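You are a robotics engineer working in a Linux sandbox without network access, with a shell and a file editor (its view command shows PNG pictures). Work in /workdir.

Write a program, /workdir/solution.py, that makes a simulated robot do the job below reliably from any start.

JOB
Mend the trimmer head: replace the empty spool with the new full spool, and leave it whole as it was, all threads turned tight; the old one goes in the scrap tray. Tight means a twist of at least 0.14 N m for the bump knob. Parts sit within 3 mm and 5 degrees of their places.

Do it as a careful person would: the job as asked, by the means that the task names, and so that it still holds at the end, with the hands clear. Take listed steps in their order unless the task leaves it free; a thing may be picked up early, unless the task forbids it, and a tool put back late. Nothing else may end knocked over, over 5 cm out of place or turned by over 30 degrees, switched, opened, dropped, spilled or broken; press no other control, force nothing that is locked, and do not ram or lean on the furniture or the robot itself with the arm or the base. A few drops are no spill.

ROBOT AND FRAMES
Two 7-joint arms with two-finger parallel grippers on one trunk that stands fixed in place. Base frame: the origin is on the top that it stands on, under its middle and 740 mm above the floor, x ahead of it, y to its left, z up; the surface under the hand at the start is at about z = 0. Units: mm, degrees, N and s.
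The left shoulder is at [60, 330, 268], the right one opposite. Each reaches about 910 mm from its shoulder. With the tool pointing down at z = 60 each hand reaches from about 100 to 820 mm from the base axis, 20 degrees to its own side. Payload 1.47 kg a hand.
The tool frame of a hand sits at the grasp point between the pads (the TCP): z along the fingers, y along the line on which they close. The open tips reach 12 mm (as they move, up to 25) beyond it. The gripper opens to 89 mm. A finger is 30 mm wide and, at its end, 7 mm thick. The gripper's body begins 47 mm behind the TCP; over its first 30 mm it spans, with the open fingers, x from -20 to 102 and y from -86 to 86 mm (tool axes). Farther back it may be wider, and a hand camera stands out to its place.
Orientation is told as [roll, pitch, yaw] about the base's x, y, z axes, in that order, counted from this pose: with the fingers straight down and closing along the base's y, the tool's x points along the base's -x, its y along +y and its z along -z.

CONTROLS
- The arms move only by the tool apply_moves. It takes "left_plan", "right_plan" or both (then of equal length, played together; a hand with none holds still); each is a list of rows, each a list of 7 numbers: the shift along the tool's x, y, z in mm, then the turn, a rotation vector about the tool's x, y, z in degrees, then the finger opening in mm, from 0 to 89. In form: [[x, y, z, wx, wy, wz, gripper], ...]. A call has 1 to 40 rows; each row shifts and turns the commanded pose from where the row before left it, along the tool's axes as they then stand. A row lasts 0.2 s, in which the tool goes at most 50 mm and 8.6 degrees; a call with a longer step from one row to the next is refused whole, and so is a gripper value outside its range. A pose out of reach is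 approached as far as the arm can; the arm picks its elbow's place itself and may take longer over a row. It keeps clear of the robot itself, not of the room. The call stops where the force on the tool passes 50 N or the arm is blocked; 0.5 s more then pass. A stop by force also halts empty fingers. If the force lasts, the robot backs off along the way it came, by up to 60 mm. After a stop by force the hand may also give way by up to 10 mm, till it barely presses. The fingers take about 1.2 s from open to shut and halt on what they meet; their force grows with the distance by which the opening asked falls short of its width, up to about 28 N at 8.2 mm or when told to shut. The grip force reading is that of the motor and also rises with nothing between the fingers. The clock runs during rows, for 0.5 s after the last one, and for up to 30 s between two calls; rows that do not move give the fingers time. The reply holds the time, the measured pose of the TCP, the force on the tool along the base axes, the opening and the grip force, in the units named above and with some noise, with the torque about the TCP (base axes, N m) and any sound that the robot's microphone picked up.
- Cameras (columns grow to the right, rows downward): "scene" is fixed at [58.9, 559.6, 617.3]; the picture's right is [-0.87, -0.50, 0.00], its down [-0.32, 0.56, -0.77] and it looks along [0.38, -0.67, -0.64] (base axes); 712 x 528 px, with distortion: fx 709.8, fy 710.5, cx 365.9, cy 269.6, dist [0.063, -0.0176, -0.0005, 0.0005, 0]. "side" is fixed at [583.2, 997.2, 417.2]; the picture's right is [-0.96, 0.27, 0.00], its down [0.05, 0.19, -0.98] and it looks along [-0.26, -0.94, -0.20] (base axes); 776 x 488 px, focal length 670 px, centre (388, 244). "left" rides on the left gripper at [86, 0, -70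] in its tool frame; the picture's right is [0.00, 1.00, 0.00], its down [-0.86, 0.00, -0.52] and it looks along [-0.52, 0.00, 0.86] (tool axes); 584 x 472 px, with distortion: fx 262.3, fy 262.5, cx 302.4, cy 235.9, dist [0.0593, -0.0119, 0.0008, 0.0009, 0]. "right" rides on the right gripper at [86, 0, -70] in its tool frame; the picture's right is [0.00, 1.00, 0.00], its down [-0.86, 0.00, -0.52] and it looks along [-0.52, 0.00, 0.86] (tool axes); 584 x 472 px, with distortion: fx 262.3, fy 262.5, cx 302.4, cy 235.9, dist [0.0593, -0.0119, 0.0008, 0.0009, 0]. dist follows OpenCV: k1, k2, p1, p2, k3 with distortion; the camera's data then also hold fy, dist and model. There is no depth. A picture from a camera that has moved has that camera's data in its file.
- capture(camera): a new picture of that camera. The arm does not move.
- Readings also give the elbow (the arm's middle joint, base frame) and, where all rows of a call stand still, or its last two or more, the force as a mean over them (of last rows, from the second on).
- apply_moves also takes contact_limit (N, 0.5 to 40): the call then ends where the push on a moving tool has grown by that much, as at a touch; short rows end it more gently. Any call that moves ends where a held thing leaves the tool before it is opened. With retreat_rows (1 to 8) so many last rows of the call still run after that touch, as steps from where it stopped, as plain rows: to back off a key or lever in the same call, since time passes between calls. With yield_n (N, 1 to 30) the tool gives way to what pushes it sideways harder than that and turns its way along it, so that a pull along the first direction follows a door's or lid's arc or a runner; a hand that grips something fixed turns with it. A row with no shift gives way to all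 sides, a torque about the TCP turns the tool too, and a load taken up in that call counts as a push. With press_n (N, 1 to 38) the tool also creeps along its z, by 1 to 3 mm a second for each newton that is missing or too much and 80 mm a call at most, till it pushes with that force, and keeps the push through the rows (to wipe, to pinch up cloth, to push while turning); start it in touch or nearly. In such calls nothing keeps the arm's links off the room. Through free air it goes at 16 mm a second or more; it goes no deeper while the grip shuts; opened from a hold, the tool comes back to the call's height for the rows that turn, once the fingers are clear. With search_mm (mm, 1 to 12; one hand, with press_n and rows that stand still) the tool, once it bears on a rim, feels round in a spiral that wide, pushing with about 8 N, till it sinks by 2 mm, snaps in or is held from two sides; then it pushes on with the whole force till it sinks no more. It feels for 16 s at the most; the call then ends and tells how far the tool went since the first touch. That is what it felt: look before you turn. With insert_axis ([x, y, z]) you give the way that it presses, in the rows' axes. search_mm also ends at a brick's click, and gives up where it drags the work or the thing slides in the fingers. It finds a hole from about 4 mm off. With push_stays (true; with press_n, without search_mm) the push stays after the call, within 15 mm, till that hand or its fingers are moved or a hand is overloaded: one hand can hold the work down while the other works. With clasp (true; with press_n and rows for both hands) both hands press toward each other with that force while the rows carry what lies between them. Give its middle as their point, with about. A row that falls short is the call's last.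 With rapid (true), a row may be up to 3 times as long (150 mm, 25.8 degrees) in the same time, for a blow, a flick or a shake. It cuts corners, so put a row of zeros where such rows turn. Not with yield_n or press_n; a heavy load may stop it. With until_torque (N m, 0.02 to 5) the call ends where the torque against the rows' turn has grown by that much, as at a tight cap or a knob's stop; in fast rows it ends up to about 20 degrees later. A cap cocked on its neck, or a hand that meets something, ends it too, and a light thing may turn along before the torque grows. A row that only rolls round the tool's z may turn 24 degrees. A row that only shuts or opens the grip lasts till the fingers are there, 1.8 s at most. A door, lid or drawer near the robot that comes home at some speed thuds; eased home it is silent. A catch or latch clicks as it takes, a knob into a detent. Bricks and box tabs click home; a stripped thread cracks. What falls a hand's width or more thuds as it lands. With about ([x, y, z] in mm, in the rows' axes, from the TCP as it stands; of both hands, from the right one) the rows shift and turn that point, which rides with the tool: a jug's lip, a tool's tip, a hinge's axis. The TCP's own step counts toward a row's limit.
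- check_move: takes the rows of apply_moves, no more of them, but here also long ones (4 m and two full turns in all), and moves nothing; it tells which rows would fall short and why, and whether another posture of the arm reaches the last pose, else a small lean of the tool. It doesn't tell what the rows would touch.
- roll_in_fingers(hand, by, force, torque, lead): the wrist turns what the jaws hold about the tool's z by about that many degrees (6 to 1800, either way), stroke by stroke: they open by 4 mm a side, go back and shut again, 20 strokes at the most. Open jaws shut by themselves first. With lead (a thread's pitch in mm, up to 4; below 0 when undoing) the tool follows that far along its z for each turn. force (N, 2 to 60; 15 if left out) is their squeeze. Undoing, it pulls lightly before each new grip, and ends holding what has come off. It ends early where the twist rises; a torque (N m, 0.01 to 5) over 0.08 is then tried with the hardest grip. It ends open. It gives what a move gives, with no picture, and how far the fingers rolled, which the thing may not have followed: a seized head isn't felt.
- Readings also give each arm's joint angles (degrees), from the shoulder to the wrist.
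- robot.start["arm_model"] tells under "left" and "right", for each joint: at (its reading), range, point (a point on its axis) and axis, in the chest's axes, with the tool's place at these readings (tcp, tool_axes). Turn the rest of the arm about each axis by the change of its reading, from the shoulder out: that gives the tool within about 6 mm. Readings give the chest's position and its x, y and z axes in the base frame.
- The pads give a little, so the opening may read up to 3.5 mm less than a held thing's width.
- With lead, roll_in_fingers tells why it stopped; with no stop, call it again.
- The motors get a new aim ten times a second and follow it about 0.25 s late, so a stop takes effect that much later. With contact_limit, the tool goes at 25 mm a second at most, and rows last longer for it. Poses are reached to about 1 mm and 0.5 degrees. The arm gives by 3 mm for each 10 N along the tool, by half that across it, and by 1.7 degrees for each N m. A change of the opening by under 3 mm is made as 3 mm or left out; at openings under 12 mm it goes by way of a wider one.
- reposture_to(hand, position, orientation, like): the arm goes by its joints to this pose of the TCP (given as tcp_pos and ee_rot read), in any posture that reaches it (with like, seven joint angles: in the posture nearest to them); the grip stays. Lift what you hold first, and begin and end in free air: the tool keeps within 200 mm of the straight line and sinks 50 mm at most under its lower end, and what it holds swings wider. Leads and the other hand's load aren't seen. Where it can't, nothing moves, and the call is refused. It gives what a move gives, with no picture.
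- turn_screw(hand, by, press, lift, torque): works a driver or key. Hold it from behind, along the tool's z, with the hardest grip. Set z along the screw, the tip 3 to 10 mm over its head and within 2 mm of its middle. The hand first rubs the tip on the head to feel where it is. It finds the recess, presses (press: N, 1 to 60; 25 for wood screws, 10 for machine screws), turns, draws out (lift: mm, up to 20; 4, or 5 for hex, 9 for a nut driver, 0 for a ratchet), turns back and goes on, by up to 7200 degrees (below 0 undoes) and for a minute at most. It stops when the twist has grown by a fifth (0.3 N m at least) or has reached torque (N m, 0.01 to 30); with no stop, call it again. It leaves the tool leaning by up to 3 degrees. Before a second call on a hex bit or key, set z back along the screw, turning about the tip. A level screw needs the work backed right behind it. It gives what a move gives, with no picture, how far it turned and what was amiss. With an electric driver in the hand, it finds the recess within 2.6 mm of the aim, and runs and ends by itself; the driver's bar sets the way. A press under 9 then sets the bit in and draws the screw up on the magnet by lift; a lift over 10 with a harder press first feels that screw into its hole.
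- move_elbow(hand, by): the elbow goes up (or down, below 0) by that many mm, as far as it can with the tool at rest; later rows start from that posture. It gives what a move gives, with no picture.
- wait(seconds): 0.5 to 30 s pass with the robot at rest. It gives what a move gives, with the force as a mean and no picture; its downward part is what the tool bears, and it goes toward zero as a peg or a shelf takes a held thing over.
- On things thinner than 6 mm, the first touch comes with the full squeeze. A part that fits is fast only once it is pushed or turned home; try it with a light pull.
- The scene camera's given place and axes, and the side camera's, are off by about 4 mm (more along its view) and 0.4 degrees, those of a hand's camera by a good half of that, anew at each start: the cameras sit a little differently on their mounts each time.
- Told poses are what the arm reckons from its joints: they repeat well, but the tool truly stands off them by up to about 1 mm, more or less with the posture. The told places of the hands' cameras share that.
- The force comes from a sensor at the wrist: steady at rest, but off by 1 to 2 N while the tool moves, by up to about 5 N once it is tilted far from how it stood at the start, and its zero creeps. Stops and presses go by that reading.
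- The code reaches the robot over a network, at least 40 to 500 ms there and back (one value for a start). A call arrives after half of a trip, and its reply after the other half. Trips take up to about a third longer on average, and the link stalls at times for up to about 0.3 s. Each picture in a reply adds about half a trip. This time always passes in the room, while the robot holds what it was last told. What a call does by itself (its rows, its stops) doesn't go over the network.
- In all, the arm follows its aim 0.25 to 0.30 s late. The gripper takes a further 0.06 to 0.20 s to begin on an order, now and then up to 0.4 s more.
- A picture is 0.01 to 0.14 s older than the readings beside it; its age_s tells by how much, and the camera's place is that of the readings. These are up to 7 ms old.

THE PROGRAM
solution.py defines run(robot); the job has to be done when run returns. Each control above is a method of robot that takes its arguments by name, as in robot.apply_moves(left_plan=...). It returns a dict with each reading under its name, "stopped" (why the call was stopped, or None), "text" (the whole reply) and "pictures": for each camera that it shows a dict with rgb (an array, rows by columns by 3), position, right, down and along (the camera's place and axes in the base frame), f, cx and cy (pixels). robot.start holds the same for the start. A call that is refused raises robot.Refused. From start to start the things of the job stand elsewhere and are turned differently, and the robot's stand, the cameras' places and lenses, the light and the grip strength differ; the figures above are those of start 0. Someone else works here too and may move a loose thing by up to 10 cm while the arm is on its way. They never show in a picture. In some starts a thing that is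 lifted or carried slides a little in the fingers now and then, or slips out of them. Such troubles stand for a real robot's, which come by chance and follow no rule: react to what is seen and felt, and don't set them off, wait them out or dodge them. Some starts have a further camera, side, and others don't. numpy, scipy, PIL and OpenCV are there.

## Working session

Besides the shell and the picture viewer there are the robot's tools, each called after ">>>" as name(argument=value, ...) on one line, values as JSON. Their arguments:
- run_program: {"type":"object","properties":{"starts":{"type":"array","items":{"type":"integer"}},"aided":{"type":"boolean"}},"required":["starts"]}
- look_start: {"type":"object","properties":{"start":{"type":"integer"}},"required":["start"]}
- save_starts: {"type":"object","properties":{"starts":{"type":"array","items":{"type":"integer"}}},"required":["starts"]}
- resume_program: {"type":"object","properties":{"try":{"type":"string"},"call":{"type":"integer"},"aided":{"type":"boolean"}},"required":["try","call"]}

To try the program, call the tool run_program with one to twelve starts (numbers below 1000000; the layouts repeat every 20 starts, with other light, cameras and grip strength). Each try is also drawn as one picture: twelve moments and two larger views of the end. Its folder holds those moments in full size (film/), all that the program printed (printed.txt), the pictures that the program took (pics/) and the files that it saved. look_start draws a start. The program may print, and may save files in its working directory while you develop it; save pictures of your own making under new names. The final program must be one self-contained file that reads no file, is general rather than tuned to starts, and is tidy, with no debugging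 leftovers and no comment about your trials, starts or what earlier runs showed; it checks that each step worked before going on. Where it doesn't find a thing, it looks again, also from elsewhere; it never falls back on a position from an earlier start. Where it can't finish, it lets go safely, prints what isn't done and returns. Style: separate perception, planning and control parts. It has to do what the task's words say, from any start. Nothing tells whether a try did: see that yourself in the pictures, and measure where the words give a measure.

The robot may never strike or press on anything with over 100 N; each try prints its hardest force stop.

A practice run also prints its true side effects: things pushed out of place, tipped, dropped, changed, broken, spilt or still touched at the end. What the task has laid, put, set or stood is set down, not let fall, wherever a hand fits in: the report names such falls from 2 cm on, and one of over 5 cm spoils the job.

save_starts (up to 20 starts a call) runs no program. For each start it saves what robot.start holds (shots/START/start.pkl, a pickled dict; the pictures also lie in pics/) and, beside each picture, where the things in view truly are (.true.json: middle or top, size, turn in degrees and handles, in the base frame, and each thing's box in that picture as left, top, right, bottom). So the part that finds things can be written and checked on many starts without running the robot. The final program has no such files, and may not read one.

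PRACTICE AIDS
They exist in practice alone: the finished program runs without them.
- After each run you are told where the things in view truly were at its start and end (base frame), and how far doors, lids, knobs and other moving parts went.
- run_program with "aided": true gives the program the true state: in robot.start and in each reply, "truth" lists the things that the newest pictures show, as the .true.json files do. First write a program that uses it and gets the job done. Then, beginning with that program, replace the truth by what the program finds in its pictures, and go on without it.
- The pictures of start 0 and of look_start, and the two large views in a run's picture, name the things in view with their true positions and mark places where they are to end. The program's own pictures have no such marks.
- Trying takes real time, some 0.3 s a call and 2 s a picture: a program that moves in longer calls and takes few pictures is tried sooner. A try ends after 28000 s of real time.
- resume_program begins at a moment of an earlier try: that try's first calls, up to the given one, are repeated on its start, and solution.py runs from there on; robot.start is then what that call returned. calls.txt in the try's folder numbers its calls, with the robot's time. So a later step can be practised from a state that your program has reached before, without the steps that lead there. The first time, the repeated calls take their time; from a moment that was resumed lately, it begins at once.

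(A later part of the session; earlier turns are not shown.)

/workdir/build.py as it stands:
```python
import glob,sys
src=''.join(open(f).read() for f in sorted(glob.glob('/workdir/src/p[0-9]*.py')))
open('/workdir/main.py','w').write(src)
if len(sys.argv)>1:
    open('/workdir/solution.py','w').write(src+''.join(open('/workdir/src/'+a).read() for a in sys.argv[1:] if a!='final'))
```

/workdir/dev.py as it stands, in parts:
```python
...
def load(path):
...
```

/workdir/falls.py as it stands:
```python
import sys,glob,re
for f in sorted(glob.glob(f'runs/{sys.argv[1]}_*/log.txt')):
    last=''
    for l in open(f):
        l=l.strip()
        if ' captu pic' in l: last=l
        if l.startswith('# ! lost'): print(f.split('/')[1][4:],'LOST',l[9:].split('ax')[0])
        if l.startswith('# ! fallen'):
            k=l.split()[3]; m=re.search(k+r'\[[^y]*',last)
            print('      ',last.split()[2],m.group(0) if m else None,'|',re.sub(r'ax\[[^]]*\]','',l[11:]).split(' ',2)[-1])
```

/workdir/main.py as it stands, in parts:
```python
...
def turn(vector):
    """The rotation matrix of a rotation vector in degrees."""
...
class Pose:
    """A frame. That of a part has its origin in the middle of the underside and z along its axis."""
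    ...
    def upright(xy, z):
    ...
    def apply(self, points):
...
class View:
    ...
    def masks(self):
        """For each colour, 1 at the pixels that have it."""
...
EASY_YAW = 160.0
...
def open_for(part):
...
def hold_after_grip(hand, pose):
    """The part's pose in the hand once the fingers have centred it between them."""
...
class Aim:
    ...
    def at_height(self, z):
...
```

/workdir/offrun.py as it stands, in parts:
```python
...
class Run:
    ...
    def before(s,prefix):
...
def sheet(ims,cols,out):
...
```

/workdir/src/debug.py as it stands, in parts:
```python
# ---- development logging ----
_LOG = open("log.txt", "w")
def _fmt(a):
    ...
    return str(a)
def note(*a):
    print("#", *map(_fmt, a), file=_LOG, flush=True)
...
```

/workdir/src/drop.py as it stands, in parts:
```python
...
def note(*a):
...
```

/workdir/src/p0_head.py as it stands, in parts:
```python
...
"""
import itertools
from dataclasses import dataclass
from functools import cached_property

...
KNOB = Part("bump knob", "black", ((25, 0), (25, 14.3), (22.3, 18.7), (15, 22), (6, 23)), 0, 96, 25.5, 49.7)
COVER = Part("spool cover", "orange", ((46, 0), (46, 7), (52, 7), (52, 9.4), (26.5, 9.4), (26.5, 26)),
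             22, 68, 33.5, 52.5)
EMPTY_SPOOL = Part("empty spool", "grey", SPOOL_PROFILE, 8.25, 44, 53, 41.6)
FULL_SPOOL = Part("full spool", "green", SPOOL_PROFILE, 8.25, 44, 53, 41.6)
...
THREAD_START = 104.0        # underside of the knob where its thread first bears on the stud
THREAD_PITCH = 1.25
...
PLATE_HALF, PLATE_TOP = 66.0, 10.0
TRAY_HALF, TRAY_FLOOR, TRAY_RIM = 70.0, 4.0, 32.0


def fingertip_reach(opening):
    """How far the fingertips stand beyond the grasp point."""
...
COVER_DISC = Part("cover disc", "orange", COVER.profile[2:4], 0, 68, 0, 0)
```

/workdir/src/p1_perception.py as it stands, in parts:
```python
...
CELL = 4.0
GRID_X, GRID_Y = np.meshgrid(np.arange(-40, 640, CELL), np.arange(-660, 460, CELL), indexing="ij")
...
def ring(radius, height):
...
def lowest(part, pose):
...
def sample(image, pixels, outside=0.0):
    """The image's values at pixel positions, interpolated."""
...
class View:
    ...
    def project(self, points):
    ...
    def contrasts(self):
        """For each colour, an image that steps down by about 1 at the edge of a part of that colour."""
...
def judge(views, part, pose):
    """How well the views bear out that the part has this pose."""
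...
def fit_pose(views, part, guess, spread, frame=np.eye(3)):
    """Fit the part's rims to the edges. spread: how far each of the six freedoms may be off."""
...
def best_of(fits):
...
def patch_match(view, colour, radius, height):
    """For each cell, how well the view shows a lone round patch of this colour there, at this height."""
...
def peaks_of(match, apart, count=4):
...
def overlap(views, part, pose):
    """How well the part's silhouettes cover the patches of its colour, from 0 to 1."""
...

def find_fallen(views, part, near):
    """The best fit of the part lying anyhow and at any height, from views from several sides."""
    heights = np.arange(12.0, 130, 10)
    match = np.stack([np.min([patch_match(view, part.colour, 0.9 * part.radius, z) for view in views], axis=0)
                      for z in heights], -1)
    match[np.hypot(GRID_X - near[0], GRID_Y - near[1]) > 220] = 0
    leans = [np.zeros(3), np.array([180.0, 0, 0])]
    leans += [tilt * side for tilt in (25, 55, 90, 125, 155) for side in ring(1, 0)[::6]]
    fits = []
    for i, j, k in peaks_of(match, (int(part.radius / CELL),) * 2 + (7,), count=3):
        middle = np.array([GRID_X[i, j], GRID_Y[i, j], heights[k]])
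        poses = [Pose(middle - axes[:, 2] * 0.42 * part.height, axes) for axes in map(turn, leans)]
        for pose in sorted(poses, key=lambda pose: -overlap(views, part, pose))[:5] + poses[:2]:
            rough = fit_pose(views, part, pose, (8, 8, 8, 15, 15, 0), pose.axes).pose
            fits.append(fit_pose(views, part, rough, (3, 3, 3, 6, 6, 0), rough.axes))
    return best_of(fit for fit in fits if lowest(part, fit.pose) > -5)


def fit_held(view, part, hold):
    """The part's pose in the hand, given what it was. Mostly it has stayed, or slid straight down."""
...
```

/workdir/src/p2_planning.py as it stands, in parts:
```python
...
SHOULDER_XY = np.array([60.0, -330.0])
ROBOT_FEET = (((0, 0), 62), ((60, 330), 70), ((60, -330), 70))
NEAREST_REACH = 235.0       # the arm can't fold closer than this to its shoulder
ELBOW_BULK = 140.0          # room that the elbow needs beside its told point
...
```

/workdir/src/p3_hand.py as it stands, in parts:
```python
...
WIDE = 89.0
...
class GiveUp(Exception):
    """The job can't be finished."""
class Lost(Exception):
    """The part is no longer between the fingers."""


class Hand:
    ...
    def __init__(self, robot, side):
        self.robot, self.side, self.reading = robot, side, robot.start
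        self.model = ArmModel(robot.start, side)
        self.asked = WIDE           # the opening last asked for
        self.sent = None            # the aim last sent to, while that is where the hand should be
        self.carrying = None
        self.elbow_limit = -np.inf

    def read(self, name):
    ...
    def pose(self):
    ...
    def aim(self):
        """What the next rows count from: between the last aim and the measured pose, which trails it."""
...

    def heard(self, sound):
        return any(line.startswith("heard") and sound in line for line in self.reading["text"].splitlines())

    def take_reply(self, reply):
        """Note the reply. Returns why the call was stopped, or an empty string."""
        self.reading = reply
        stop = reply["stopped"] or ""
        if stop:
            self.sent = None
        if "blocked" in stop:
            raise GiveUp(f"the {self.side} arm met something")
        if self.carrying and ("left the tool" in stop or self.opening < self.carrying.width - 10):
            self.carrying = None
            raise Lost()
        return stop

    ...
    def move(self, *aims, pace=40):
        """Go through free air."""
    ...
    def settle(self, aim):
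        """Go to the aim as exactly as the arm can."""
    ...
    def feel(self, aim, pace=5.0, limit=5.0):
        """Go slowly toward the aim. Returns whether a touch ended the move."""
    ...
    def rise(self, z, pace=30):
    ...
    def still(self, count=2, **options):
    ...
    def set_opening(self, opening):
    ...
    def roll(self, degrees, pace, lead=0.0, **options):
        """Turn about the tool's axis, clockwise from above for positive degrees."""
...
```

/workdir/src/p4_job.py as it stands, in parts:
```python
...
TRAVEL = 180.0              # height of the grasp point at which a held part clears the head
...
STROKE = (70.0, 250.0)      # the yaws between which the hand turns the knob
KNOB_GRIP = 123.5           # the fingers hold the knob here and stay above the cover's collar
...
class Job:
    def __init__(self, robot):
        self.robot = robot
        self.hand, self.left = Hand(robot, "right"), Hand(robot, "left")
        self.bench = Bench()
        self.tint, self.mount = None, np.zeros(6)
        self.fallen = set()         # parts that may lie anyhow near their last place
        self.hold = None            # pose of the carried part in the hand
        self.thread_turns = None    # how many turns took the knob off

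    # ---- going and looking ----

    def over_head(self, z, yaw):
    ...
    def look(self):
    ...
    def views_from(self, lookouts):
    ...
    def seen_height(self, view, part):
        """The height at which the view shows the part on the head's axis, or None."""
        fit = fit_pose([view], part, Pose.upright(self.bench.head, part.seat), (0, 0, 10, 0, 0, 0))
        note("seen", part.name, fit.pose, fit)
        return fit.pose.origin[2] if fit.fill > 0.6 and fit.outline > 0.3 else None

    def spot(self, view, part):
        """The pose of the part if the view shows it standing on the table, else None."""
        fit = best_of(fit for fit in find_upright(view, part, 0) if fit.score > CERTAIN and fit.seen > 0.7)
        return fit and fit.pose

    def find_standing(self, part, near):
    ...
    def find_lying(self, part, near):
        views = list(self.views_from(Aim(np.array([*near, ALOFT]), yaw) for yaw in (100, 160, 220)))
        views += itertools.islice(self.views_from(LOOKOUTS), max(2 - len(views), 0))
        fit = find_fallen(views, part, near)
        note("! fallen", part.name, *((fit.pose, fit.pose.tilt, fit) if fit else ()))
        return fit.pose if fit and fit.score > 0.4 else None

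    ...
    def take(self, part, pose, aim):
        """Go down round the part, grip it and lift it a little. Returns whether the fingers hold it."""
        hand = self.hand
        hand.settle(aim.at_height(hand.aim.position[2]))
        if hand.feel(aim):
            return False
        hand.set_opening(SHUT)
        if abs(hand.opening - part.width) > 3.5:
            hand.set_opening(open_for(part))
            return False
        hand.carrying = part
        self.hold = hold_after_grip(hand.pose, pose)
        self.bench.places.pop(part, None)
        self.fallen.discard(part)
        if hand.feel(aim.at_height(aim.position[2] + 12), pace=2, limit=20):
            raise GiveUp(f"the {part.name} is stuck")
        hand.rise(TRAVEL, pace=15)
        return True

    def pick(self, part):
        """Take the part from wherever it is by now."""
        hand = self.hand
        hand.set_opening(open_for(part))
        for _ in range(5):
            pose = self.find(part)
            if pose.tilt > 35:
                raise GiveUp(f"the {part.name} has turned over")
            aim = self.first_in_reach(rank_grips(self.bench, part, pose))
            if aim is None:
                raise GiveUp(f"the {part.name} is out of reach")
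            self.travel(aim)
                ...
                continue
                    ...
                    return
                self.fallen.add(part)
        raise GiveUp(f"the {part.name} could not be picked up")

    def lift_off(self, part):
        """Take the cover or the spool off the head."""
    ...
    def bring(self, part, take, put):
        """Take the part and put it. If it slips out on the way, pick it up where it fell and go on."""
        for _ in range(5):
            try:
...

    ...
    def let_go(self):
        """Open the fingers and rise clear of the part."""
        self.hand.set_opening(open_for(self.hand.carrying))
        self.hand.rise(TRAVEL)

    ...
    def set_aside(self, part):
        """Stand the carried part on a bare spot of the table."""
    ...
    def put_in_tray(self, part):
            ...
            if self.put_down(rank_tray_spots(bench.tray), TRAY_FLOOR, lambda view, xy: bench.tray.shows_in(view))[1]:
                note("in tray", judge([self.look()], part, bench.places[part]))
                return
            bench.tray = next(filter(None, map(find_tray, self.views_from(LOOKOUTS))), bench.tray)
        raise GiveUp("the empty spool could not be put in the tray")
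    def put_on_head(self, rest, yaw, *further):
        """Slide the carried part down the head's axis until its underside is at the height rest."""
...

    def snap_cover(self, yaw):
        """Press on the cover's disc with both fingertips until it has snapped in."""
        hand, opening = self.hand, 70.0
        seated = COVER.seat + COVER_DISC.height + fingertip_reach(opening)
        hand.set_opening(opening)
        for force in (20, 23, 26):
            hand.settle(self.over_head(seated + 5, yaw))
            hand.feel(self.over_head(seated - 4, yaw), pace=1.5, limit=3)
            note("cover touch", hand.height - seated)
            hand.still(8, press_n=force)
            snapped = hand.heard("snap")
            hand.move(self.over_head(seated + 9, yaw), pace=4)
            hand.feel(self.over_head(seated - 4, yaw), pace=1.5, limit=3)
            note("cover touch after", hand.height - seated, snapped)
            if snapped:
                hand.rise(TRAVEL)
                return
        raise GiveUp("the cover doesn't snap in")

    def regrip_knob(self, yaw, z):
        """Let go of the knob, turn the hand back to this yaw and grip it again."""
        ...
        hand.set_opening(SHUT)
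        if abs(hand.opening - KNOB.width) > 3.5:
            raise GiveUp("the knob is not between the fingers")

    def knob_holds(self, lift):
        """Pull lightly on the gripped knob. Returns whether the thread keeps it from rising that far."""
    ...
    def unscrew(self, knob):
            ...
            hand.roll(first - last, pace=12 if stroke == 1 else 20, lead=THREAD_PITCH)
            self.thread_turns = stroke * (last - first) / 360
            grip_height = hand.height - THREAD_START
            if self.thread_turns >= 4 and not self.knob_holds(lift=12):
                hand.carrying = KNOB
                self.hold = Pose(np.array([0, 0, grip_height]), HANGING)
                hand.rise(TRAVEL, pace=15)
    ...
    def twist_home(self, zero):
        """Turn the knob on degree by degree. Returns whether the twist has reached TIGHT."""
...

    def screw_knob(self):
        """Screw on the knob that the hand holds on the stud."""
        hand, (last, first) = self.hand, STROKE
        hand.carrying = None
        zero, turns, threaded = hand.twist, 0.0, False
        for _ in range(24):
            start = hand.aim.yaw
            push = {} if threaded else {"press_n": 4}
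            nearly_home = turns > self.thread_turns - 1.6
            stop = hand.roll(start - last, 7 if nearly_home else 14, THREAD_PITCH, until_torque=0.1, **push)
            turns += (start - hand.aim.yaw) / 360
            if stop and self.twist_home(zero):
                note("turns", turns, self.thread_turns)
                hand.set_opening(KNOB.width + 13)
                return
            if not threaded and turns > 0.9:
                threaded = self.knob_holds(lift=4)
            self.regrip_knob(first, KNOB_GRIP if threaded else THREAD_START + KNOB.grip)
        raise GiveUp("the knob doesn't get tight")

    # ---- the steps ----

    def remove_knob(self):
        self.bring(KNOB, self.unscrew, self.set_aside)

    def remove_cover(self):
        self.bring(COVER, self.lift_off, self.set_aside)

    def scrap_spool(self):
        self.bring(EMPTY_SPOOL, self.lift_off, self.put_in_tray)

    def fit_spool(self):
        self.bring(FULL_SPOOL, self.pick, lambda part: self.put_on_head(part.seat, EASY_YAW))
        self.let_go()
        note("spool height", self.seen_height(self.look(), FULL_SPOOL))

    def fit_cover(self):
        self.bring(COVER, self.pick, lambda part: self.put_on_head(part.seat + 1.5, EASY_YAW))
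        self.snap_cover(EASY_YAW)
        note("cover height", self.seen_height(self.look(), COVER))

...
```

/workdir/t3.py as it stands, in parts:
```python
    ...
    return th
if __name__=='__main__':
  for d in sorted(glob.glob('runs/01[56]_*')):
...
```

```bash
cd /workdir && cp -r src src_022 && python3 - <<'EOF'
import re
def sub(f, old, new):
    s=open(f).read(); assert s.count(old)==1, (f, s.count(old), old[:60]); open(f,'w').write(s.replace(old,new))
H='src/p3_hand.py'; J='src/p4_job.py'; P='src/p0_head.py'
sub(P,'import itertools\n','import itertools\nfrom contextlib import suppress\n')
sub(H,'''    """The part is no longer between the fingers."""''','''    """The part has slipped out of the fingers, or is not where it was put."""''')
sub(H,'''        self.carrying = None
        self.elbow_limit''','''        self.carrying = None
        self.sounds = ""            # what was heard since the fingers last took a part
        self.elbow_limit''')
sub(H,'''    def heard(self, sound):
        return any(line.startswith("heard") and sound in line for line in self.reading["text"].splitlines())

''','')
sub(H,'''        self.reading = reply
        stop''','''        self.reading = reply
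        self.sounds += "".join(line for line in reply["text"].splitlines() if line.startswith("heard"))
        stop''')

sub(J,'''        self.thread_turns = None    # how many turns took the knob off
''','''        self.thread_turns = None    # how many turns took the knob off
        self.turned = dict.fromkeys((KNOB, COVER, EMPTY_SPOOL, FULL_SPOOL), 0.0)    # by the hand, about the vertical
''')
sub(J,'''        return fit.pose.origin[2] if fit.fill > 0.6 and fit.outline > 0.3 else None
''','''        return fit.pose.origin[2] if fit.fill > 0.6 and fit.outline > 0.3 else None

    def is_seated(self, part):
        """Whether a look from one side or another shows the part on its seat in the head."""
        views = self.views_from(self.over_head(TRAVEL, yaw) for yaw in (EASY_YAW, 100, 220))
        return any(abs((self.seen_height(view, part) or 0) - part.seat) < 3.5 for view in views)
''')
sub(J,'''        fit = find_fallen(views, part, near)
''','''        fit = find_fallen(views, part, self.bench.head)
''')
sub(J,'''        hand.carrying = part
        self.hold = hold_after_grip(hand.pose, pose)
''','''        hand.carrying, hand.sounds = part, ""
        self.hold = hold_after_grip(hand.pose, pose)
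        self.turned[part] -= aim.yaw
''')
sub(J,'''            raise GiveUp(f"the {part.name} is stuck")''','''            hand.set_opening(open_for(part))
            raise GiveUp(f"the {part.name} is stuck")''')
sub(J,'''        """Take the part and put it. If it slips out on the way, pick it up where it fell and go on."""''',
'''        """Take the part and put it. If it slips out or ends amiss, pick it up where it is and go on."""''')
sub(J,'''                self.fallen.add(part)
                take = self.pick
        raise GiveUp(f"the {part.name} keeps slipping out")''','''                self.fallen.add(part)
                self.turned[part] += self.hand.aim.yaw
                take = self.pick
        raise GiveUp(f"the {part.name} could not be brought to its place")''')
sub(J,'''        self.hand.set_opening(open_for(self.hand.carrying))
        self.hand.rise(TRAVEL)''','''        self.turned[self.hand.carrying] += self.hand.aim.yaw
        self.hand.set_opening(open_for(self.hand.carrying))
        self.hand.rise(TRAVEL)''')
sub(J,'''                note("in tray", judge([self.look()], part, bench.places[part]))
                return
''','''                fit = fit_pose([self.look()], part, bench.places[part], (5, 5, 0, 0, 0, 0))
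                note("in tray", fit.pose, fit)
                if fit.fill < 0.6:
                    raise Lost()
                return
''')
s=open(J).read()
a=s.index('    def snap_cover(self, yaw):'); b=s.index('    def regrip_knob(')
s=s[:a]+'''    def snap_cover(self, yaw):
        """Press on the cover's disc with both fingertips. Returns whether it has snapped in."""
        hand, opening = self.hand, 70.0
        seated = COVER.seat + COVER_DISC.height + fingertip_reach(opening)
        hand.set_opening(opening)
        for force in (20, 23, 26):
            hand.settle(self.over_head(seated + 5, yaw))
            hand.feel(self.over_head(seated - 4, yaw), pace=1.5, limit=3)
            note("cover touch", hand.height - seated)
            if force > 20 and hand.height < seated + 1.2:
                return True
            hand.still(8, press_n=force)
            hand.move(self.over_head(seated + 9, yaw), pace=4)
            if "snap" in hand.sounds:
                return True
        return False

'''+s[b:]
s=s.replace('''        if abs(hand.opening - KNOB.width) > 3.5:
            raise GiveUp("the knob is not between the fingers")''','''        if abs(hand.opening - KNOB.width) > 3.5:
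            hand.set_opening(open_for(KNOB))
            raise Lost()''')
s=s.replace('''            self.thread_turns = stroke * (last - first) / 360
            grip_height = hand.height - THREAD_START
            if self.thread_turns >= 4 and not self.knob_holds(lift=12):
                hand.carrying = KNOB
''','''            turns, grip_height = stroke * (last - first) / 360, hand.height - THREAD_START
            if turns >= 4 and not self.knob_holds(lift=12):
                self.thread_turns = self.thread_turns or turns
                hand.carrying = KNOB
''')
a=s.index('    def screw_knob(self):')
s=s[:a]+'''    def screw_knob(self):
        """Screw on the knob that the hand holds on the stud. Returns whether it got tight."""
        hand, (last, first) = self.hand, STROKE
        hand.carrying = None
        zero, turns, threaded, tight = hand.twist, 0.0, False, False
        for _ in range(24):
            start = hand.aim.yaw
            push = {} if threaded else {"press_n": 4}
            nearly_home = turns > (self.thread_turns or 0) - 1.6
            stop = hand.roll(start - last, 7 if nearly_home else 14, THREAD_PITCH, until_torque=0.1, **push)
            turns += (start - hand.aim.yaw) / 360
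            tight = bool(stop) and self.twist_home(zero)
            if tight:
                break
            if not threaded and turns > 0.9:
                threaded = self.knob_holds(lift=4)
            self.regrip_knob(first, KNOB_GRIP if threaded else THREAD_START + KNOB.grip)
        note("turns", turns, self.thread_turns)
        hand.set_opening(KNOB.width + 13)
        return tight

    def seat_spool(self, part):
        self.put_on_head(part.seat, EASY_YAW)
        self.let_go()
        if not self.is_seated(part):
            raise Lost()

    def seat_cover(self, part):
        yaw = float(np.clip(-self.turned[part], *STROKE))
        self.put_on_head(part.seat + 1.5, yaw)
        if not (self.snap_cover(yaw) and self.is_seated(part)):
            raise Lost()

    def seat_knob(self, part):
        """Screw the knob down to its seat. If it jams higher up or doesn't catch, start it anew."""
        stroke = [self.over_head(z, yaw) for z, yaw in ((TRAVEL, STROKE[1]), (KNOB_GRIP, STROKE[0] - 10))]
        for _ in range(3):
            self.put_on_head(THREAD_START, STROKE[1], *stroke)
            if self.screw_knob() and self.is_seated(part):
                return
            self.unscrew(part)
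        raise GiveUp("the knob doesn't get tight on its seat")

    # ---- the steps ----

    def steps(self):
        return [("find the things", self.survey),
                ("measure the head", self.measure_head),
                ("take off the knob", partial(self.bring, KNOB, self.unscrew, self.set_aside)),
                ("take off the cover", partial(self.bring, COVER, self.lift_off, self.set_aside)),
                ("scrap the empty spool", partial(self.bring, EMPTY_SPOOL, self.lift_off, self.put_in_tray)),
                ("put in the full spool", partial(self.bring, FULL_SPOOL, self.pick, self.seat_spool)),
                ("snap on the cover", partial(self.bring, COVER, self.pick, self.seat_cover)),
                ("screw the knob tight", partial(self.bring, KNOB, self.pick, self.seat_knob))]

    def withdraw(self):
        """Set down what the fingers still hold, open them and take the hand up."""
        hand, troubles = self.hand, (GiveUp, Lost, self.robot.Refused)
        with suppress(*troubles):
            if hand.carrying:
                self.set_aside(hand.carrying)
        with suppress(*troubles):
            if hand.carrying:
                hand.feel(hand.aim.at_height(hand.carrying.grip - 8), pace=2)
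        with suppress(*troubles):
            hand.set_opening(min(hand.opening + 18, WIDE))
            hand.rise(330)


def run(robot):
    job = Job(robot)
    to_do = job.steps()
    try:
        while to_do:
            note("STEP", to_do[0][0])
            to_do[0][1]()
            del to_do[0]
        print("The spool is changed and the knob is tight.")
    except (GiveUp, robot.Refused) as trouble:
        print(f"Stopped: {trouble}. Not done: {'; '.join(name for name, _ in to_do)}.")
    job.withdraw()
'''
open(J,'w').write(s)
sub(P,'from functools import cached_property','from functools import cached_property, partial')
EOF
python3 ev.py 022 | cut -c1-50; python3 falls.py 022
```

```text
022_start60 100 heard: thud']; ! lost bump knob [1
022_start62 ! lost bump knob [200.1 111.  181.8] a
022_start64 ! lost bump knob [199.6  39.9 180.6] a
022_start66 98 heard: thud']; ! lost bump knob [23
022_start67 ! lost bump knob [ 307.9 -150.   179.9
022_start68 ! lost bump knob [376.8 171.1 180.5] a
022_start71 ! lost bump knob [183.7  11.8  28.9] a
022_start79 98 heard: thud']; ! lost bump knob [21
start60 LOST bump knob [168.  -20.3 101.3] 
       pic9 bump[159, -49, 12]t0 | [160.1 -46.3   2.1]  8.92 o0.99 f0.95 s1.00
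start60 LOST spool cover [247.8  61.2  31. ] 
       pic16 spool[248, 59, 13]t0 | [248.4  60.3   0.4]  0.80 o0.98 f1.00 s1.00
start60 LOST empty spool [309.3 -99.6 165.8] 
       pic22 empty[308, -99, 70]t0 | [ 318.5 -105.4   50.4]  51.44 o0.58 f0.91 s1.00
start62 LOST bump knob [200.1 111.  181.8] 
       pic8 bump[249, 116, 12]t180 | [249.9 113.8  10.9]  13.88 o0.92 f1.00 s1.00
start62 LOST spool cover [109.7  87.5 180.8] 
       pic14 spool[145, 10, 42]t47 | [152.8  17.1  33.4]  47.76 o0.91 f1.00 s1.00
start64 LOST bump knob [199.6  39.9 180.6] 
       pic8 bump[120, 115, 12]t180 | [120.6 115.4  23.1]  178.58 o0.98 f0.91 s1.00
start66 LOST bump knob [239.5 137.3 179.8] 
       pic8 bump[257, 45, 12]t180 | [257.2  44.5  22.2]  175.46 o0.72 f0.97 s1.00
start67 LOST bump knob [ 307.9 -150.   179.9] 
       pic8 bump[308, -150, 115]t0 | [ 307.9 -150.3  103.2]  1.53 o0.88 f0.84 s1.00
start67 LOST empty spool [ 370.6 -351.9   93.5] 
       pic17 empty[367, -358, 30]t0 | [ 366.  -358.5    3.8]  0.77 o0.87 f0.91 s1.00
start67 LOST full spool [ 304.9 -120.2  180.4] 
       pic25 full[311, -33, 32]t10 | [314.8 -31.4   5.9]  9.90 o0.99 f1.00 s1.00
start67 LOST spool cover [ 307.8 -149.7  180. ] 
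       pic33 spool[318, 59, 13]t180 | [317.   59.   25.4]  179.60 o1.00 f0.99 s1.00
start68 LOST bump knob [376.8 171.1 180.5] 
       pic8 bump[393, 128, 12]t180 | [393.5 129.   12.1]  10.09 o0.92 f0.98 s1.00
start68 LOST spool cover [167.3  92.6 179.9] 
       pic15 spool[155, 95, 13]t0 | [1.553e+02 9.470e+01 1.000e-01]  0.50 o1.00 f1.00 s1.00
start68 LOST empty spool [ 318.4 -248.5   83.6] 
       pic22 empty[318, -248, 30]t0 | [ 317.  -247.4    5.5]  1.21 o0.76 f0.94 s1.00
start68 LOST full spool [258.8 -50.2 180.4] 
       pic30 full[261, 181, 38]t23 | spool
start71 LOST bump knob [183.7  11.8  28.9] 
       pic9 bump[185, 11, 12]t0 | [184.2  10.7  -0.6]  1.49 o0.97 f0.91 s1.00
start71 LOST spool cover [343.7  60.4  45.8] 
       pic16 spool[346, 65, 13]t0 | [345.5  65.5  -0.6]  0.21 o1.00 f1.00 s1.00
       pic20 spool[390, 31, 13]t0 | [389.7  31.6  -0.6]  0.44 o1.00 f1.00 s1.00
start71 LOST empty spool [ 351.  -235.6  179.4] 
       pic26 empty[397, -65, 32]t126 | [ 159.  -324.7   60. ]  64.61 o0.42 f0.88 s0.67
start79 LOST bump knob [216.1 188.1 181.1] 
       pic8 bump[275, 265, 12]t0 | [274.6 265.8   0.7]  1.15 o0.86 f0.96 s1.00
start79 LOST spool cover [297.3 107.3  50.1] 
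       pic15 spool[296, 112, 13]t0 | [295.9 112.3  -0.8]  0.25 o1.00 f1.00 s1.00
start79 LOST empty spool [ 364.4 -243.3   65.7] 
       pic22 empty[364, -250, 30]t0 | [ 363.1 -248.9    4.7]  1.13 o0.83 f0.93 s1.00
start79 LOST full spool [170.8  57.6 151. ] 
       pic30 full[169, 57, 26]t0 | [168.7  57.3   0.3]  0.08 o1.00 f1.00 s1.00
start79 LOST full spool [169.2  56.7 126.8] 
       pic34 full[167, 53, 26]t0 | [167.2  53.6  -0.3]  0.17 o1.00 f1.00 s1.00
start79 LOST spool cover [296.8 107.8 165.5] 
       pic42 spool[304, 103, 13]t0 | [303.7 103.8  -0.4]  0.30 o1.00 f1.00 s1.00
start79 LOST bump knob [214.3 189.9 166.2] 
       pic50 bump[214, 187, 12]t0 | [215.4 187.7   1.3]  7.56 o0.98 f0.96 s1.00
start79 LOST bump knob [212.4 187.3 133.3] 
       pic54 bump[215, 186, 12]t0 | [214.9 186.4   0.6]  2.74 o0.97 f0.96 s1.00
```

```bash
cd /workdir && cat t14.py | head -40; cat t16.py | head -30; grep -n "captu pic8 " runs/022_start62/log.txt | cut -c1-200; python3 - <<'EOF'
import pickle
s=pickle.load(open('/workdir/runs/022_start62/shots.pkl','rb'))
print(s[7]['truth']['bump knob'])
EOF
```

```text
from offrun import *
import time
def fit_held(view, part, hold):
    hand=view.hand
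    def slid(z): return hand.then(Pose(hold.origin+(0,0,z),hold.axes))
    fits=[fit_pose([view],part,slid(z),(2,1,2,0,0,0),hand.axes) for z in (0,4,8,12)]
    best=max(fits,key=lambda f:f.score)
    tilted=fit_pose([view],part,best.pose,(5,1,4,0,5,0),hand.axes)
    return fits,best,tilted
P={'bump':KNOB,'spool':COVER,'empty':EMPTY_SPOOL,'full':FULL_SPOOL}
HANG=np.diag([-1.,1,-1]); res={k:[] for k in P}
for d in sorted(os.listdir('runs')):
    if d[:3] not in('019','021'): continue
    R=Run(d); L=[l for l in R.log if l.startswith('# hold')]
    for n,l in zip(R.before('# hold'),L):
        k=l.split()[2]; part=P[k]; v=R.view(n); T=R.shots[n-1]['truth'].get(part.name)
        z0=20 if (k=='bump' and n<10) else part.grip
        fits,best,tilted=fit_held(v,part,Pose(np.array([0,0,z0]),HANG))
        b=v.hand.inverse().then(best.pose); t=v.hand.inverse().then(tilted.pose)
        tz=v.hand.origin[2]-(T['centre'][2]-{'bump':11.6,'spool':13,'empty':25.6,'full':25.6}[k])
        res[k].append((b.origin[0],b.origin[2]-tz,best.score,tilted.score-best.score,180-t.tilt,T['tilt']))
        if abs(b.origin[0])>2 or abs(b.origin[2]-tz)>2.5 or best.score<0.6 or tilted.score-best.score>0.1: print(d,n,k,b.origin,round(tz,1),[round(f.score,2) for f in fits],t.origin,round(180-t.tilt,1),round(tilted.score,2))
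np.set_printoptions(precision=2)
for k,r in res.items(): r=np.array(r); print(k,len(r),'mean',r.mean(0),'sd',r.std(0),'min',r.min(0),'max',r.max(0))
from offrun import *
ims=[]
for d,n,name,half in (('62',8,'bump knob',36),('64',8,'bump knob',36),('68',8,'bump knob',36),('60',9,'bump knob',36),('67',8,'bump knob',36),('60',22,'empty spool',72),('62',14,'spool cover',72),('67',33,'spool cover',72),('71',26,'empty spool',72)):
    R=Run('022_start'+d)
    for k in (n-2,n):
        v=R.view(k); T=R.shots[k-1]['truth'].get(name) or R.shots[n-1]['truth'][name]
        im=crop(v,T['centre'],half,216//(2*half)*1 if half==36 else 2); ims.append(cv2.resize((255*(im/255.)**.7).astype(np.uint8),(216,216),interpolation=cv2.INTER_AREA))
sheet(ims,6,'v/a.png')
119:108 captu pic8 bump[249, 116, 12]t180y4 spool[208, -150, 81]t0y-90 empty[208, -150, 70]t0y-90 full[169, 30, 26]t0y129
{'name': 'bump knob', 'centre': [249.0, 116.0, 12.0], 'size': [50.0, 50.0, 23.0], 'yaw': 4.0, 'tilt': 180, 'foot_top_z': [0.0, 23.0]}
```

```bash
cd /workdir && python3 - <<'EOF'
f='src/p1_perception.py'; s=open(f).read()
a=s.index('def find_fallen('); b=s.index('def fit_held(')
s=s[:a]+'''def shows_socket(views, middle):
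    """Whether the views show the dark threaded hole of the knob's underside round this point."""
    ratios = [np.divide(*(np.median(sample(view.contrasts["light"], view.project(middle + ring(radius, 0))))
                          for radius in (2, 11))) for view in views]
    note("socket", np.array(ratios))
    return np.median(ratios) < 0.7


def fits_round(views, part, middle):
    """Fits of the part with its middle near this point: those that lie level, and those that lean."""
    def centred(lean):
        return Pose(middle - turn(lean)[:, 2] * 0.42 * part.height, turn(lean))

    leans = [centred(tilt * side) for tilt in (25, 55, 90, 125, 155) for side in ring(1, 0)[::6]]
    leans.sort(key=lambda pose: -overlap(views, part, pose))
    rough = [fit_pose(views, part, pose, (8, 8, 8, 15, 15, 0), pose.axes).pose
             for pose in leans[:5] + [centred((0, 0, 0)), centred((180, 0, 0))]]
    leaning = [fit_pose(views, part, pose, (3, 3, 3, 6, 6, 0), pose.axes) for pose in rough]
    x, y, _ = best_of(leaning).pose.apply((0, 0, part.height / 2))
    level = [fit_pose(views, part, pose, (6, 6, 1.5, 0, 0, 0))
             for pose in (Pose.upright((x, y), 1), Pose(np.array([x, y, part.height + 1]), turn((180, 0, 0))))]
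    if part is KNOB:
        del level[0 if shows_socket(views, level[1].pose.origin) else 1]
    return level, leaning


def find_fallen(views, part, head):
    """The best fit of the part lying anyhow, from views from several sides. Level poses count for more."""
    heights = np.arange(12.0, 130, 10)
    match = np.stack([np.median([patch_match(view, part.colour, 0.9 * part.radius, z) for view in views], axis=0)
                      for z in heights], -1)
    rated = [(0.2, fit_pose(views, part, Pose.upright(head, part.seat + 3), (1, 1, 8, 0, 0, 0)))]
    for i, j, k in peaks_of(match, (int(part.radius / CELL),) * 2 + (7,), count=3):
        middle = np.array([GRID_X[i, j], GRID_Y[i, j], heights[k]])
        showing = [view for view in views if judge([view], part, Pose.upright(middle, heights[k] - 10)).seen > 0.6]
        if len(showing) > 1:
            level, leaning = fits_round(showing, part, middle)
            rated += [(0.2, fit) for fit in level] + [(0, fit) for fit in leaning if lowest(part, fit.pose) > -5]
    for bonus, fit in rated:
        note("   cand", bonus, fit.pose, fit.pose.tilt, fit)
    return max(rated, key=lambda entry: entry[0] + entry[1].score)[1]


'''+s[b:]
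open(f,'w').write(s)
EOF
python3 build.py && cat > t17.py <<'EOF'
import main,sys,time
from offrun import *
from multiprocessing import Pool
exec(open('src/debug.py').read().split('def note')[0].replace('_LOG = open("log.txt", "w")',''))
OUT=[]
main.note=lambda *a: OUT.append(a)
P={'bump':KNOB,'spool':COVER,'empty':EMPTY_SPOOL,'full':FULL_SPOOL}
def job(a):
    d,n,k=a; R=Run(d); part=P[k]; OUT.clear(); t=time.process_time()
    views=[R.view(i) for i in (n-2,n-1,n)]
    T=[R.shots[i-1]['truth'].get(part.name) for i in (n-2,n-1,n)]; T=[t for t in T if t]
    fit=find_fallen(views,part,R.head)
    c=[o for o in OUT if o[0]=='   cand']; 
    lv=max((o for o in c if o[1]),key=lambda o:o[4].score); ln=max((o for o in c if not o[1]),key=lambda o:o[4].score,default=None)
    return f"{d[9:]} {n} {k} T{T[0]['centre'] if T else None} t{T[0]['tilt'] if T else ''} | {fit.pose.apply((0,0,part.height/2))} t{fit.pose.tilt:.0f} {_fmt(fit)} | lv{lv[4].score:.2f} ln{ln[4].score if ln else 0:.2f} ax{c[0][4].score:.2f} {[np.round(o[1],2).tolist() for o in OUT if o[0]=='socket'][:1]} {time.process_time()-t:.0f}s"
if __name__=='__main__':
    jobs=[]
    for d in sorted(glob.glob(f'runs/{sys.argv[1]}_*')):
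        d=d[5:]; R=Run(d); L=[l for l in R.log if l.startswith('# ! fallen')]
        jobs+=[(d,n,l.split()[3]) for n,l in zip(R.before('# ! fallen'),L)]
    for r in Pool(4).map(job,jobs): print(r)
EOF
nproc; python3 t17.py 022
```

```text
2
60 9 bump T[159.0, -49.0, 12.0] t0 | [159.5 -47.6  11.4] t0 o0.95 f0.96 s1.00 | lv0.92 ln0.94 ax0.00 [[1.0299999713897705, 1.0499999523162842, 1.0399999618530273]] 4s
60 16 spool T[248.0, 59.0, 13.0] t0 | [248.4  60.2  13.3] t0 o0.99 f1.00 s1.00 | lv0.99 ln0.98 ax0.00 [] 2s
60 22 empty T[308.0, -99.0, 70.0] t0 | [308.4 -98.6  47.3] t180 o0.73 f0.90 s1.00 | lv0.66 ln0.52 ax0.64 [] 5s
62 8 bump T[249.0, 116.0, 12.0] t180 | [250.3 115.7  10.5] t180 o0.89 f0.99 s1.00 | lv0.88 ln0.91 ax0.00 [[0.25, 0.27000001072883606, 0.33000001311302185]] 4s
62 14 spool T[145.0, 10.0, 42.0] t47 | [145.5  10.8  42.2] t48 o0.91 f1.00 s1.00 | lv0.08 ln0.91 ax0.00 [] 2s
64 8 bump T[120.0, 115.0, 12.0] t180 | [120.7 115.3  11.6] t180 o0.98 f0.90 s1.00 | lv0.88 ln0.89 ax0.00 [[0.23000000417232513, 0.20999999344348907, 0.17000000178813934]] 4s
66 8 bump T[257.0, 45.0, 12.0] t180 | [257.4  44.7  10.3] t180 o0.69 f0.97 s1.00 | lv0.67 ln0.70 ax0.00 [[1.0099999904632568, 1.0]] 4s
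67 8 bump T[308.0, -150.0, 115.0] t0 | [ 307.9 -150.2  114.7] t0 o0.87 f0.84 s1.00 | lv0.73 ln0.74 ax0.73 [[1.0499999523162842, 1.0499999523162842, 1.0499999523162842]] 4s
67 17 empty T[367.0, -358.0, 30.0] t0 | [ 366.4 -358.7   29.1] t0 o0.86 f0.91 s1.00 | lv0.78 ln0.79 ax0.05 [] 4s
67 25 full T[311.0, -33.0, 32.0] t10 | [313.3 -32.6   7.7] t180 o0.85 f0.99 s1.00 | lv0.84 ln0.98 ax0.00 [] 2s
67 33 spool T[318.0, 59.0, 13.0] t180 | [316.9  59.   12.3] t180 o0.99 f0.99 s1.00 | lv0.99 ln0.99 ax0.00 [] 2s
68 8 bump T[393.0, 128.0, 12.0] t180 | [392.6 127.7  12.5] t180 o0.89 f0.98 s1.00 | lv0.87 ln0.91 ax0.00 [[0.30000001192092896, 0.2199999988079071, 0.23000000417232513]] 4s
68 15 spool T[155.0, 95.0, 13.0] t0 | [155.3  94.7  13.1] t0 o1.00 f1.00 s1.00 | lv1.00 ln1.00 ax0.00 [] 2s
68 22 empty T[318.0, -248.0, 30.0] t0 | [ 317.8 -247.9   30.7] t0 o0.75 f0.94 s1.00 | lv0.70 ln0.71 ax0.09 [] 4s
68 30 full T[261.0, 181.0, 38.0] t23 | [262.  180.8  38.5] t23 o0.90 f1.00 s1.00 | lv0.56 ln0.90 ax0.00 [] 4s
71 9 bump T[185.0, 11.0, 12.0] t0 | [184.2  10.6  11. ] t0 o0.99 f0.91 s1.00 | lv0.90 ln0.89 ax0.00 [[1.0399999618530273, 1.0099999904632568, 1.0199999809265137]] 4s
71 16 spool T[346.0, 65.0, 13.0] t0 | [345.5  65.5  12.4] t0 o1.00 f1.00 s1.00 | lv1.00 ln1.00 ax0.00 [] 2s
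71 20 spool T[390.0, 31.0, 13.0] t0 | [389.7  31.7  12.4] t0 o1.00 f1.00 s1.00 | lv1.00 ln1.00 ax0.00 [] 2s
71 26 empty T[397.0, -65.0, 32.0] t126 | [ 103.4 -328.    28.4] t180 o0.52 f0.98 s0.76 | lv0.51 ln0.54 ax0.03 [] 3s
79 8 bump T[275.0, 265.0, 12.0] t0 | [274.6 266.   12. ] t0 o0.86 f0.95 s1.00 | lv0.82 ln0.83 ax0.00 [[0.9800000190734863, 1.0199999809265137, 1.0199999809265137]] 3s
79 15 spool T[296.0, 112.0, 13.0] t0 | [295.9 112.2  12.2] t0 o1.00 f1.00 s1.00 | lv1.00 ln1.00 ax0.00 [] 3s
79 22 empty T[364.0, -250.0, 30.0] t0 | [ 363.6 -249.5   30. ] t0 o0.82 f0.93 s1.00 | lv0.76 ln0.77 ax0.06 [] 4s
79 30 full T[169.0, 57.0, 26.0] t0 | [168.6  57.4   1.7] t180 o1.00 f1.00 s1.00 | lv1.00 ln1.00 ax0.00 [] 2s
79 34 full T[167.0, 53.0, 26.0] t0 | [167.1  53.6   1.2] t180 o1.00 f1.00 s1.00 | lv1.00 ln0.99 ax0.00 [] 2s
79 42 spool T[304.0, 103.0, 13.0] t0 | [303.7 103.7  12.5] t0 o1.00 f1.00 s1.00 | lv1.00 ln1.00 ax0.00 [] 2s
79 50 bump T[214.0, 187.0, 12.0] t0 | [214.5 187.8  11.6] t0 o0.98 f0.97 s1.00 | lv0.95 ln0.95 ax0.00 [[1.0099999904632568, 0.9900000095367432, 1.0099999904632568]] 4s
79 54 bump T[215.0, 186.0, 12.0] t0 | [214.8 186.7  11.7] t0 o0.97 f0.96 s1.00 | lv0.93 ln0.93 ax0.00 [[0.9900000095367432, 0.9800000190734863, 0.9900000095367432]] 3s
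```

```bash
cd /workdir && python3 - <<'EOF'
def sub(f, old, new):
    s=open(f).read(); assert s.count(old)==1, (f, s.count(old), old[:60]); open(f,'w').write(s.replace(old,new))
f='src/p1_perception.py'
sub(f,'''    level = [fit_pose(views, part, pose, (6, 6, 1.5, 0, 0, 0))
             for pose in (Pose.upright((x, y), 1), Pose(np.array([x, y, part.height + 1]), turn((180, 0, 0))))]
    if part is KNOB:
        del level[0 if shows_socket(views, level[1].pose.origin) else 1]
    return level, leaning
''','''    level = [best_of(fit_pose(views, part, Pose(np.array([x, y, floor + z]), turn(lean)), (6, 6, 0, 0, 0, 0))
                     for floor in (0, TRAY_FLOOR)) for z, lean in ((0, (0, 0, 0)), (part.height, (180, 0, 0)))]
    if part is KNOB:
        del level[0 if shows_socket(views, level[1].pose.origin) else 1]
    return level, leaning
''')
sub(f,'''    rated = [(0.2, fit_pose(views, part, Pose.upright(head, part.seat + 3), (1, 1, 8, 0, 0, 0)))]
''','''    for (x, y), radius in ROBOT_FEET:
        match[np.hypot(GRID_X - x, GRID_Y - y) < radius + 20] = 0
    rated = [(0.2, fit_pose(views, part, Pose.upright(head, part.seat + 3), (1, 1, 8, 0, 0, 0)))]
''')
sub(f,'[(0.2, fit) for fit in level]','[(0.1, fit) for fit in level]')
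sub('src/p2_planning.py','ROBOT_FEET = (((0, 0), 62), ((60, 330), 70), ((60, -330), 70))\n','')
sub('src/p0_head.py','TRAY_HALF, TRAY_FLOOR, TRAY_RIM = 70.0, 4.0, 32.0\n','TRAY_HALF, TRAY_FLOOR, TRAY_RIM = 70.0, 4.0, 32.0\nROBOT_FEET = (((0, 0), 62), ((60, 330), 70), ((60, -330), 70))      # middle and radius\n')
sub('t17.py',"[np.round(o[1],2).tolist() for o in OUT if o[0]=='socket'][:1]","[round(float(np.median(o[1])),2) for o in OUT if o[0]=='socket']")
EOF
python3 build.py; sed -i 's/Pool(4)/Pool(2)/' t17.py; python3 t17.py 022 | cut -c1-150
```

```text
60 9 bump T[159.0, -49.0, 12.0] t0 | [159.5 -47.6  11.5] t0 o0.95 f0.96 s1.00 | lv0.91 ln0.94 ax0.00 [1.04, 1.04, 0.99] 4s
60 16 spool T[248.0, 59.0, 13.0] t0 | [248.3  60.2  13. ] t0 o0.99 f1.00 s1.00 | lv0.99 ln0.98 ax0.00 [] 2s
60 22 empty T[308.0, -99.0, 70.0] t0 | [308.4 -98.6  71. ] t0 o0.71 f0.91 s1.00 | lv0.64 ln0.52 ax0.64 [] 5s
62 8 bump T[249.0, 116.0, 12.0] t180 | [250.3 115.6  11.5] t180 o0.91 f0.99 s1.00 | lv0.90 ln0.91 ax0.00 [0.28, 0.28, 0.28] 4s
62 14 spool T[145.0, 10.0, 42.0] t47 | [145.5  10.8  42.2] t48 o0.91 f1.00 s1.00 | lv0.07 ln0.91 ax0.00 [] 2s
64 8 bump T[120.0, 115.0, 12.0] t180 | [120.6 115.3  11.5] t180 o0.98 f0.90 s1.00 | lv0.88 ln0.89 ax0.00 [0.21, 1.02, nan] 4s
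66 8 bump T[257.0, 45.0, 12.0] t180 | [257.6  44.8  11.5] t180 o0.68 f0.98 s1.00 | lv0.66 ln0.70 ax0.00 [1.0, 0.28, 0.92] 4s
67 8 bump T[308.0, -150.0, 115.0] t0 | [ 307.9 -150.2  114.7] t0 o0.87 f0.84 s1.00 | lv0.73 ln0.74 ax0.73 [0.95, 1.03, 0.89] 4s
67 17 empty T[367.0, -358.0, 30.0] t0 | [ 366.5 -358.7   29.4] t0 o0.86 f0.91 s1.00 | lv0.78 ln0.79 ax0.05 [] 4s
67 25 full T[311.0, -33.0, 32.0] t10 | [310.9 -33.2  30.9] t10 o0.98 f1.00 s1.00 | lv0.48 ln0.98 ax0.00 [] 2s
67 33 spool T[318.0, 59.0, 13.0] t180 | [317.   58.6  13. ] t180 o1.00 f0.99 s1.00 | lv0.99 ln0.99 ax0.00 [] 2s
68 8 bump T[393.0, 128.0, 12.0] t180 | [393.  127.9  15.5] t180 o0.89 f0.97 s1.00 | lv0.87 ln0.91 ax0.00 [0.27, 0.27, 1.04] 4s
68 15 spool T[155.0, 95.0, 13.0] t0 | [155.2  94.8  13. ] t0 o1.00 f1.00 s1.00 | lv1.00 ln1.00 ax0.00 [] 2s
68 22 empty T[318.0, -248.0, 30.0] t0 | [ 317.5 -247.9   29.4] t0 o0.74 f0.94 s1.00 | lv0.69 ln0.71 ax0.09 [] 4s
68 30 full T[261.0, 181.0, 38.0] t23 | [262.  180.8  38.5] t23 o0.90 f1.00 s1.00 | lv0.39 ln0.90 ax0.00 [] 5s
71 9 bump T[185.0, 11.0, 12.0] t0 | [184.3  10.6  11.5] t0 o0.98 f0.91 s1.00 | lv0.89 ln0.89 ax0.00 [1.01, 1.01, 0.98] 4s
71 16 spool T[346.0, 65.0, 13.0] t0 | [345.6  65.5  13. ] t0 o0.99 f1.00 s1.00 | lv0.99 ln1.00 ax0.00 [] 2s
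71 20 spool T[390.0, 31.0, 13.0] t0 | [389.7  31.7  13. ] t0 o1.00 f1.00 s1.00 | lv1.00 ln1.00 ax0.00 [] 2s
71 26 empty T[397.0, -65.0, 32.0] t126 | [ 104.2 -326.8   29.4] t180 o0.50 f0.97 s0.75 | lv0.49 ln0.44 ax0.03 [] 3s
79 8 bump T[275.0, 265.0, 12.0] t0 | [274.6 266.1  11.5] t0 o0.86 f0.95 s1.00 | lv0.82 ln0.83 ax0.00 [1.02, 1.02, 1.04] 4s
79 15 spool T[296.0, 112.0, 13.0] t0 | [296.  112.2  13. ] t0 o1.00 f1.00 s1.00 | lv1.00 ln1.00 ax0.00 [] 3s
79 22 empty T[364.0, -250.0, 30.0] t0 | [ 363.5 -249.5   29.4] t0 o0.81 f0.93 s1.00 | lv0.76 ln0.77 ax0.06 [] 4s
79 30 full T[169.0, 57.0, 26.0] t0 | [168.7  57.3  25.4] t0 o1.00 f1.00 s1.00 | lv1.00 ln1.00 ax0.00 [] 2s
79 34 full T[167.0, 53.0, 26.0] t0 | [167.2  53.4  25.4] t0 o0.99 f1.00 s1.00 | lv0.99 ln0.99 ax0.00 [] 2s
79 42 spool T[304.0, 103.0, 13.0] t0 | [303.7 103.7  13. ] t0 o1.00 f1.00 s1.00 | lv1.00 ln1.00 ax0.00 [] 2s
79 50 bump T[214.0, 187.0, 12.0] t0 | [214.5 187.8  11.5] t0 o0.98 f0.97 s1.00 | lv0.95 ln0.95 ax0.00 [1.0, 1.0, 1.0] 4s
79 54 bump T[215.0, 186.0, 12.0] t0 | [214.8 186.7  11.5] t0 o0.96 f0.96 s1.00 | lv0.93 ln0.93 ax0.00 [0.99, 1.24, 0.98] 3s/workdir/main.py:389: RuntimeWarning: invalid value encountered in divide
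  ratios = [np.divide(*(np.median(sample(view.contrasts["light"], view.project(middle + ring(radius, 0))))
```

```bash
cd /workdir && cat > t18.py <<'EOF'
from offrun import *
import main; main.note=lambda *a:None
R=Run('022_start71'); views=[R.view(i) for i in (24,25,26)]; part=EMPTY_SPOOL
heights = np.arange(12.0, 130, 10)
match = np.stack([np.median([patch_match(view, part.colour, 0.9 * part.radius, z) for view in views], axis=0) for z in heights], -1)
for (x, y), radius in ROBOT_FEET: match[np.hypot(GRID_X - x, GRID_Y - y) < radius + 20] = 0
for p in peaks_of(match,(9,9,7),count=10): print(GRID_X[p[:2]],GRID_Y[p[:2]],heights[p[2]],match[p])
sheet([v.rgb for v in views]+[np.repeat((v.masks['grey']*255).astype(np.uint8)[...,None],3,2) for v in views],3,'v/a.png')
im=Image.open('v/a.png'); im.resize((im.width*2//3,im.height*2//3)).save('v/a.png')
EOF
python3 t18.py
```

```text
72.0 -40.0 52.0 0.84122604
152.0 -316.0 82.0 0.7159122
4.0 -100.0 122.0 0.66424507
380.0 -68.0 32.0 0.64608467
584.0 -320.0 32.0 0.63487077
548.0 -312.0 92.0 0.619081
140.0 -540.0 12.0 0.5589294
-40.0 -92.0 102.0 0.5566904
284.0 -140.0 12.0 0.53419936
-40.0 -108.0 62.0 0.50942326
```

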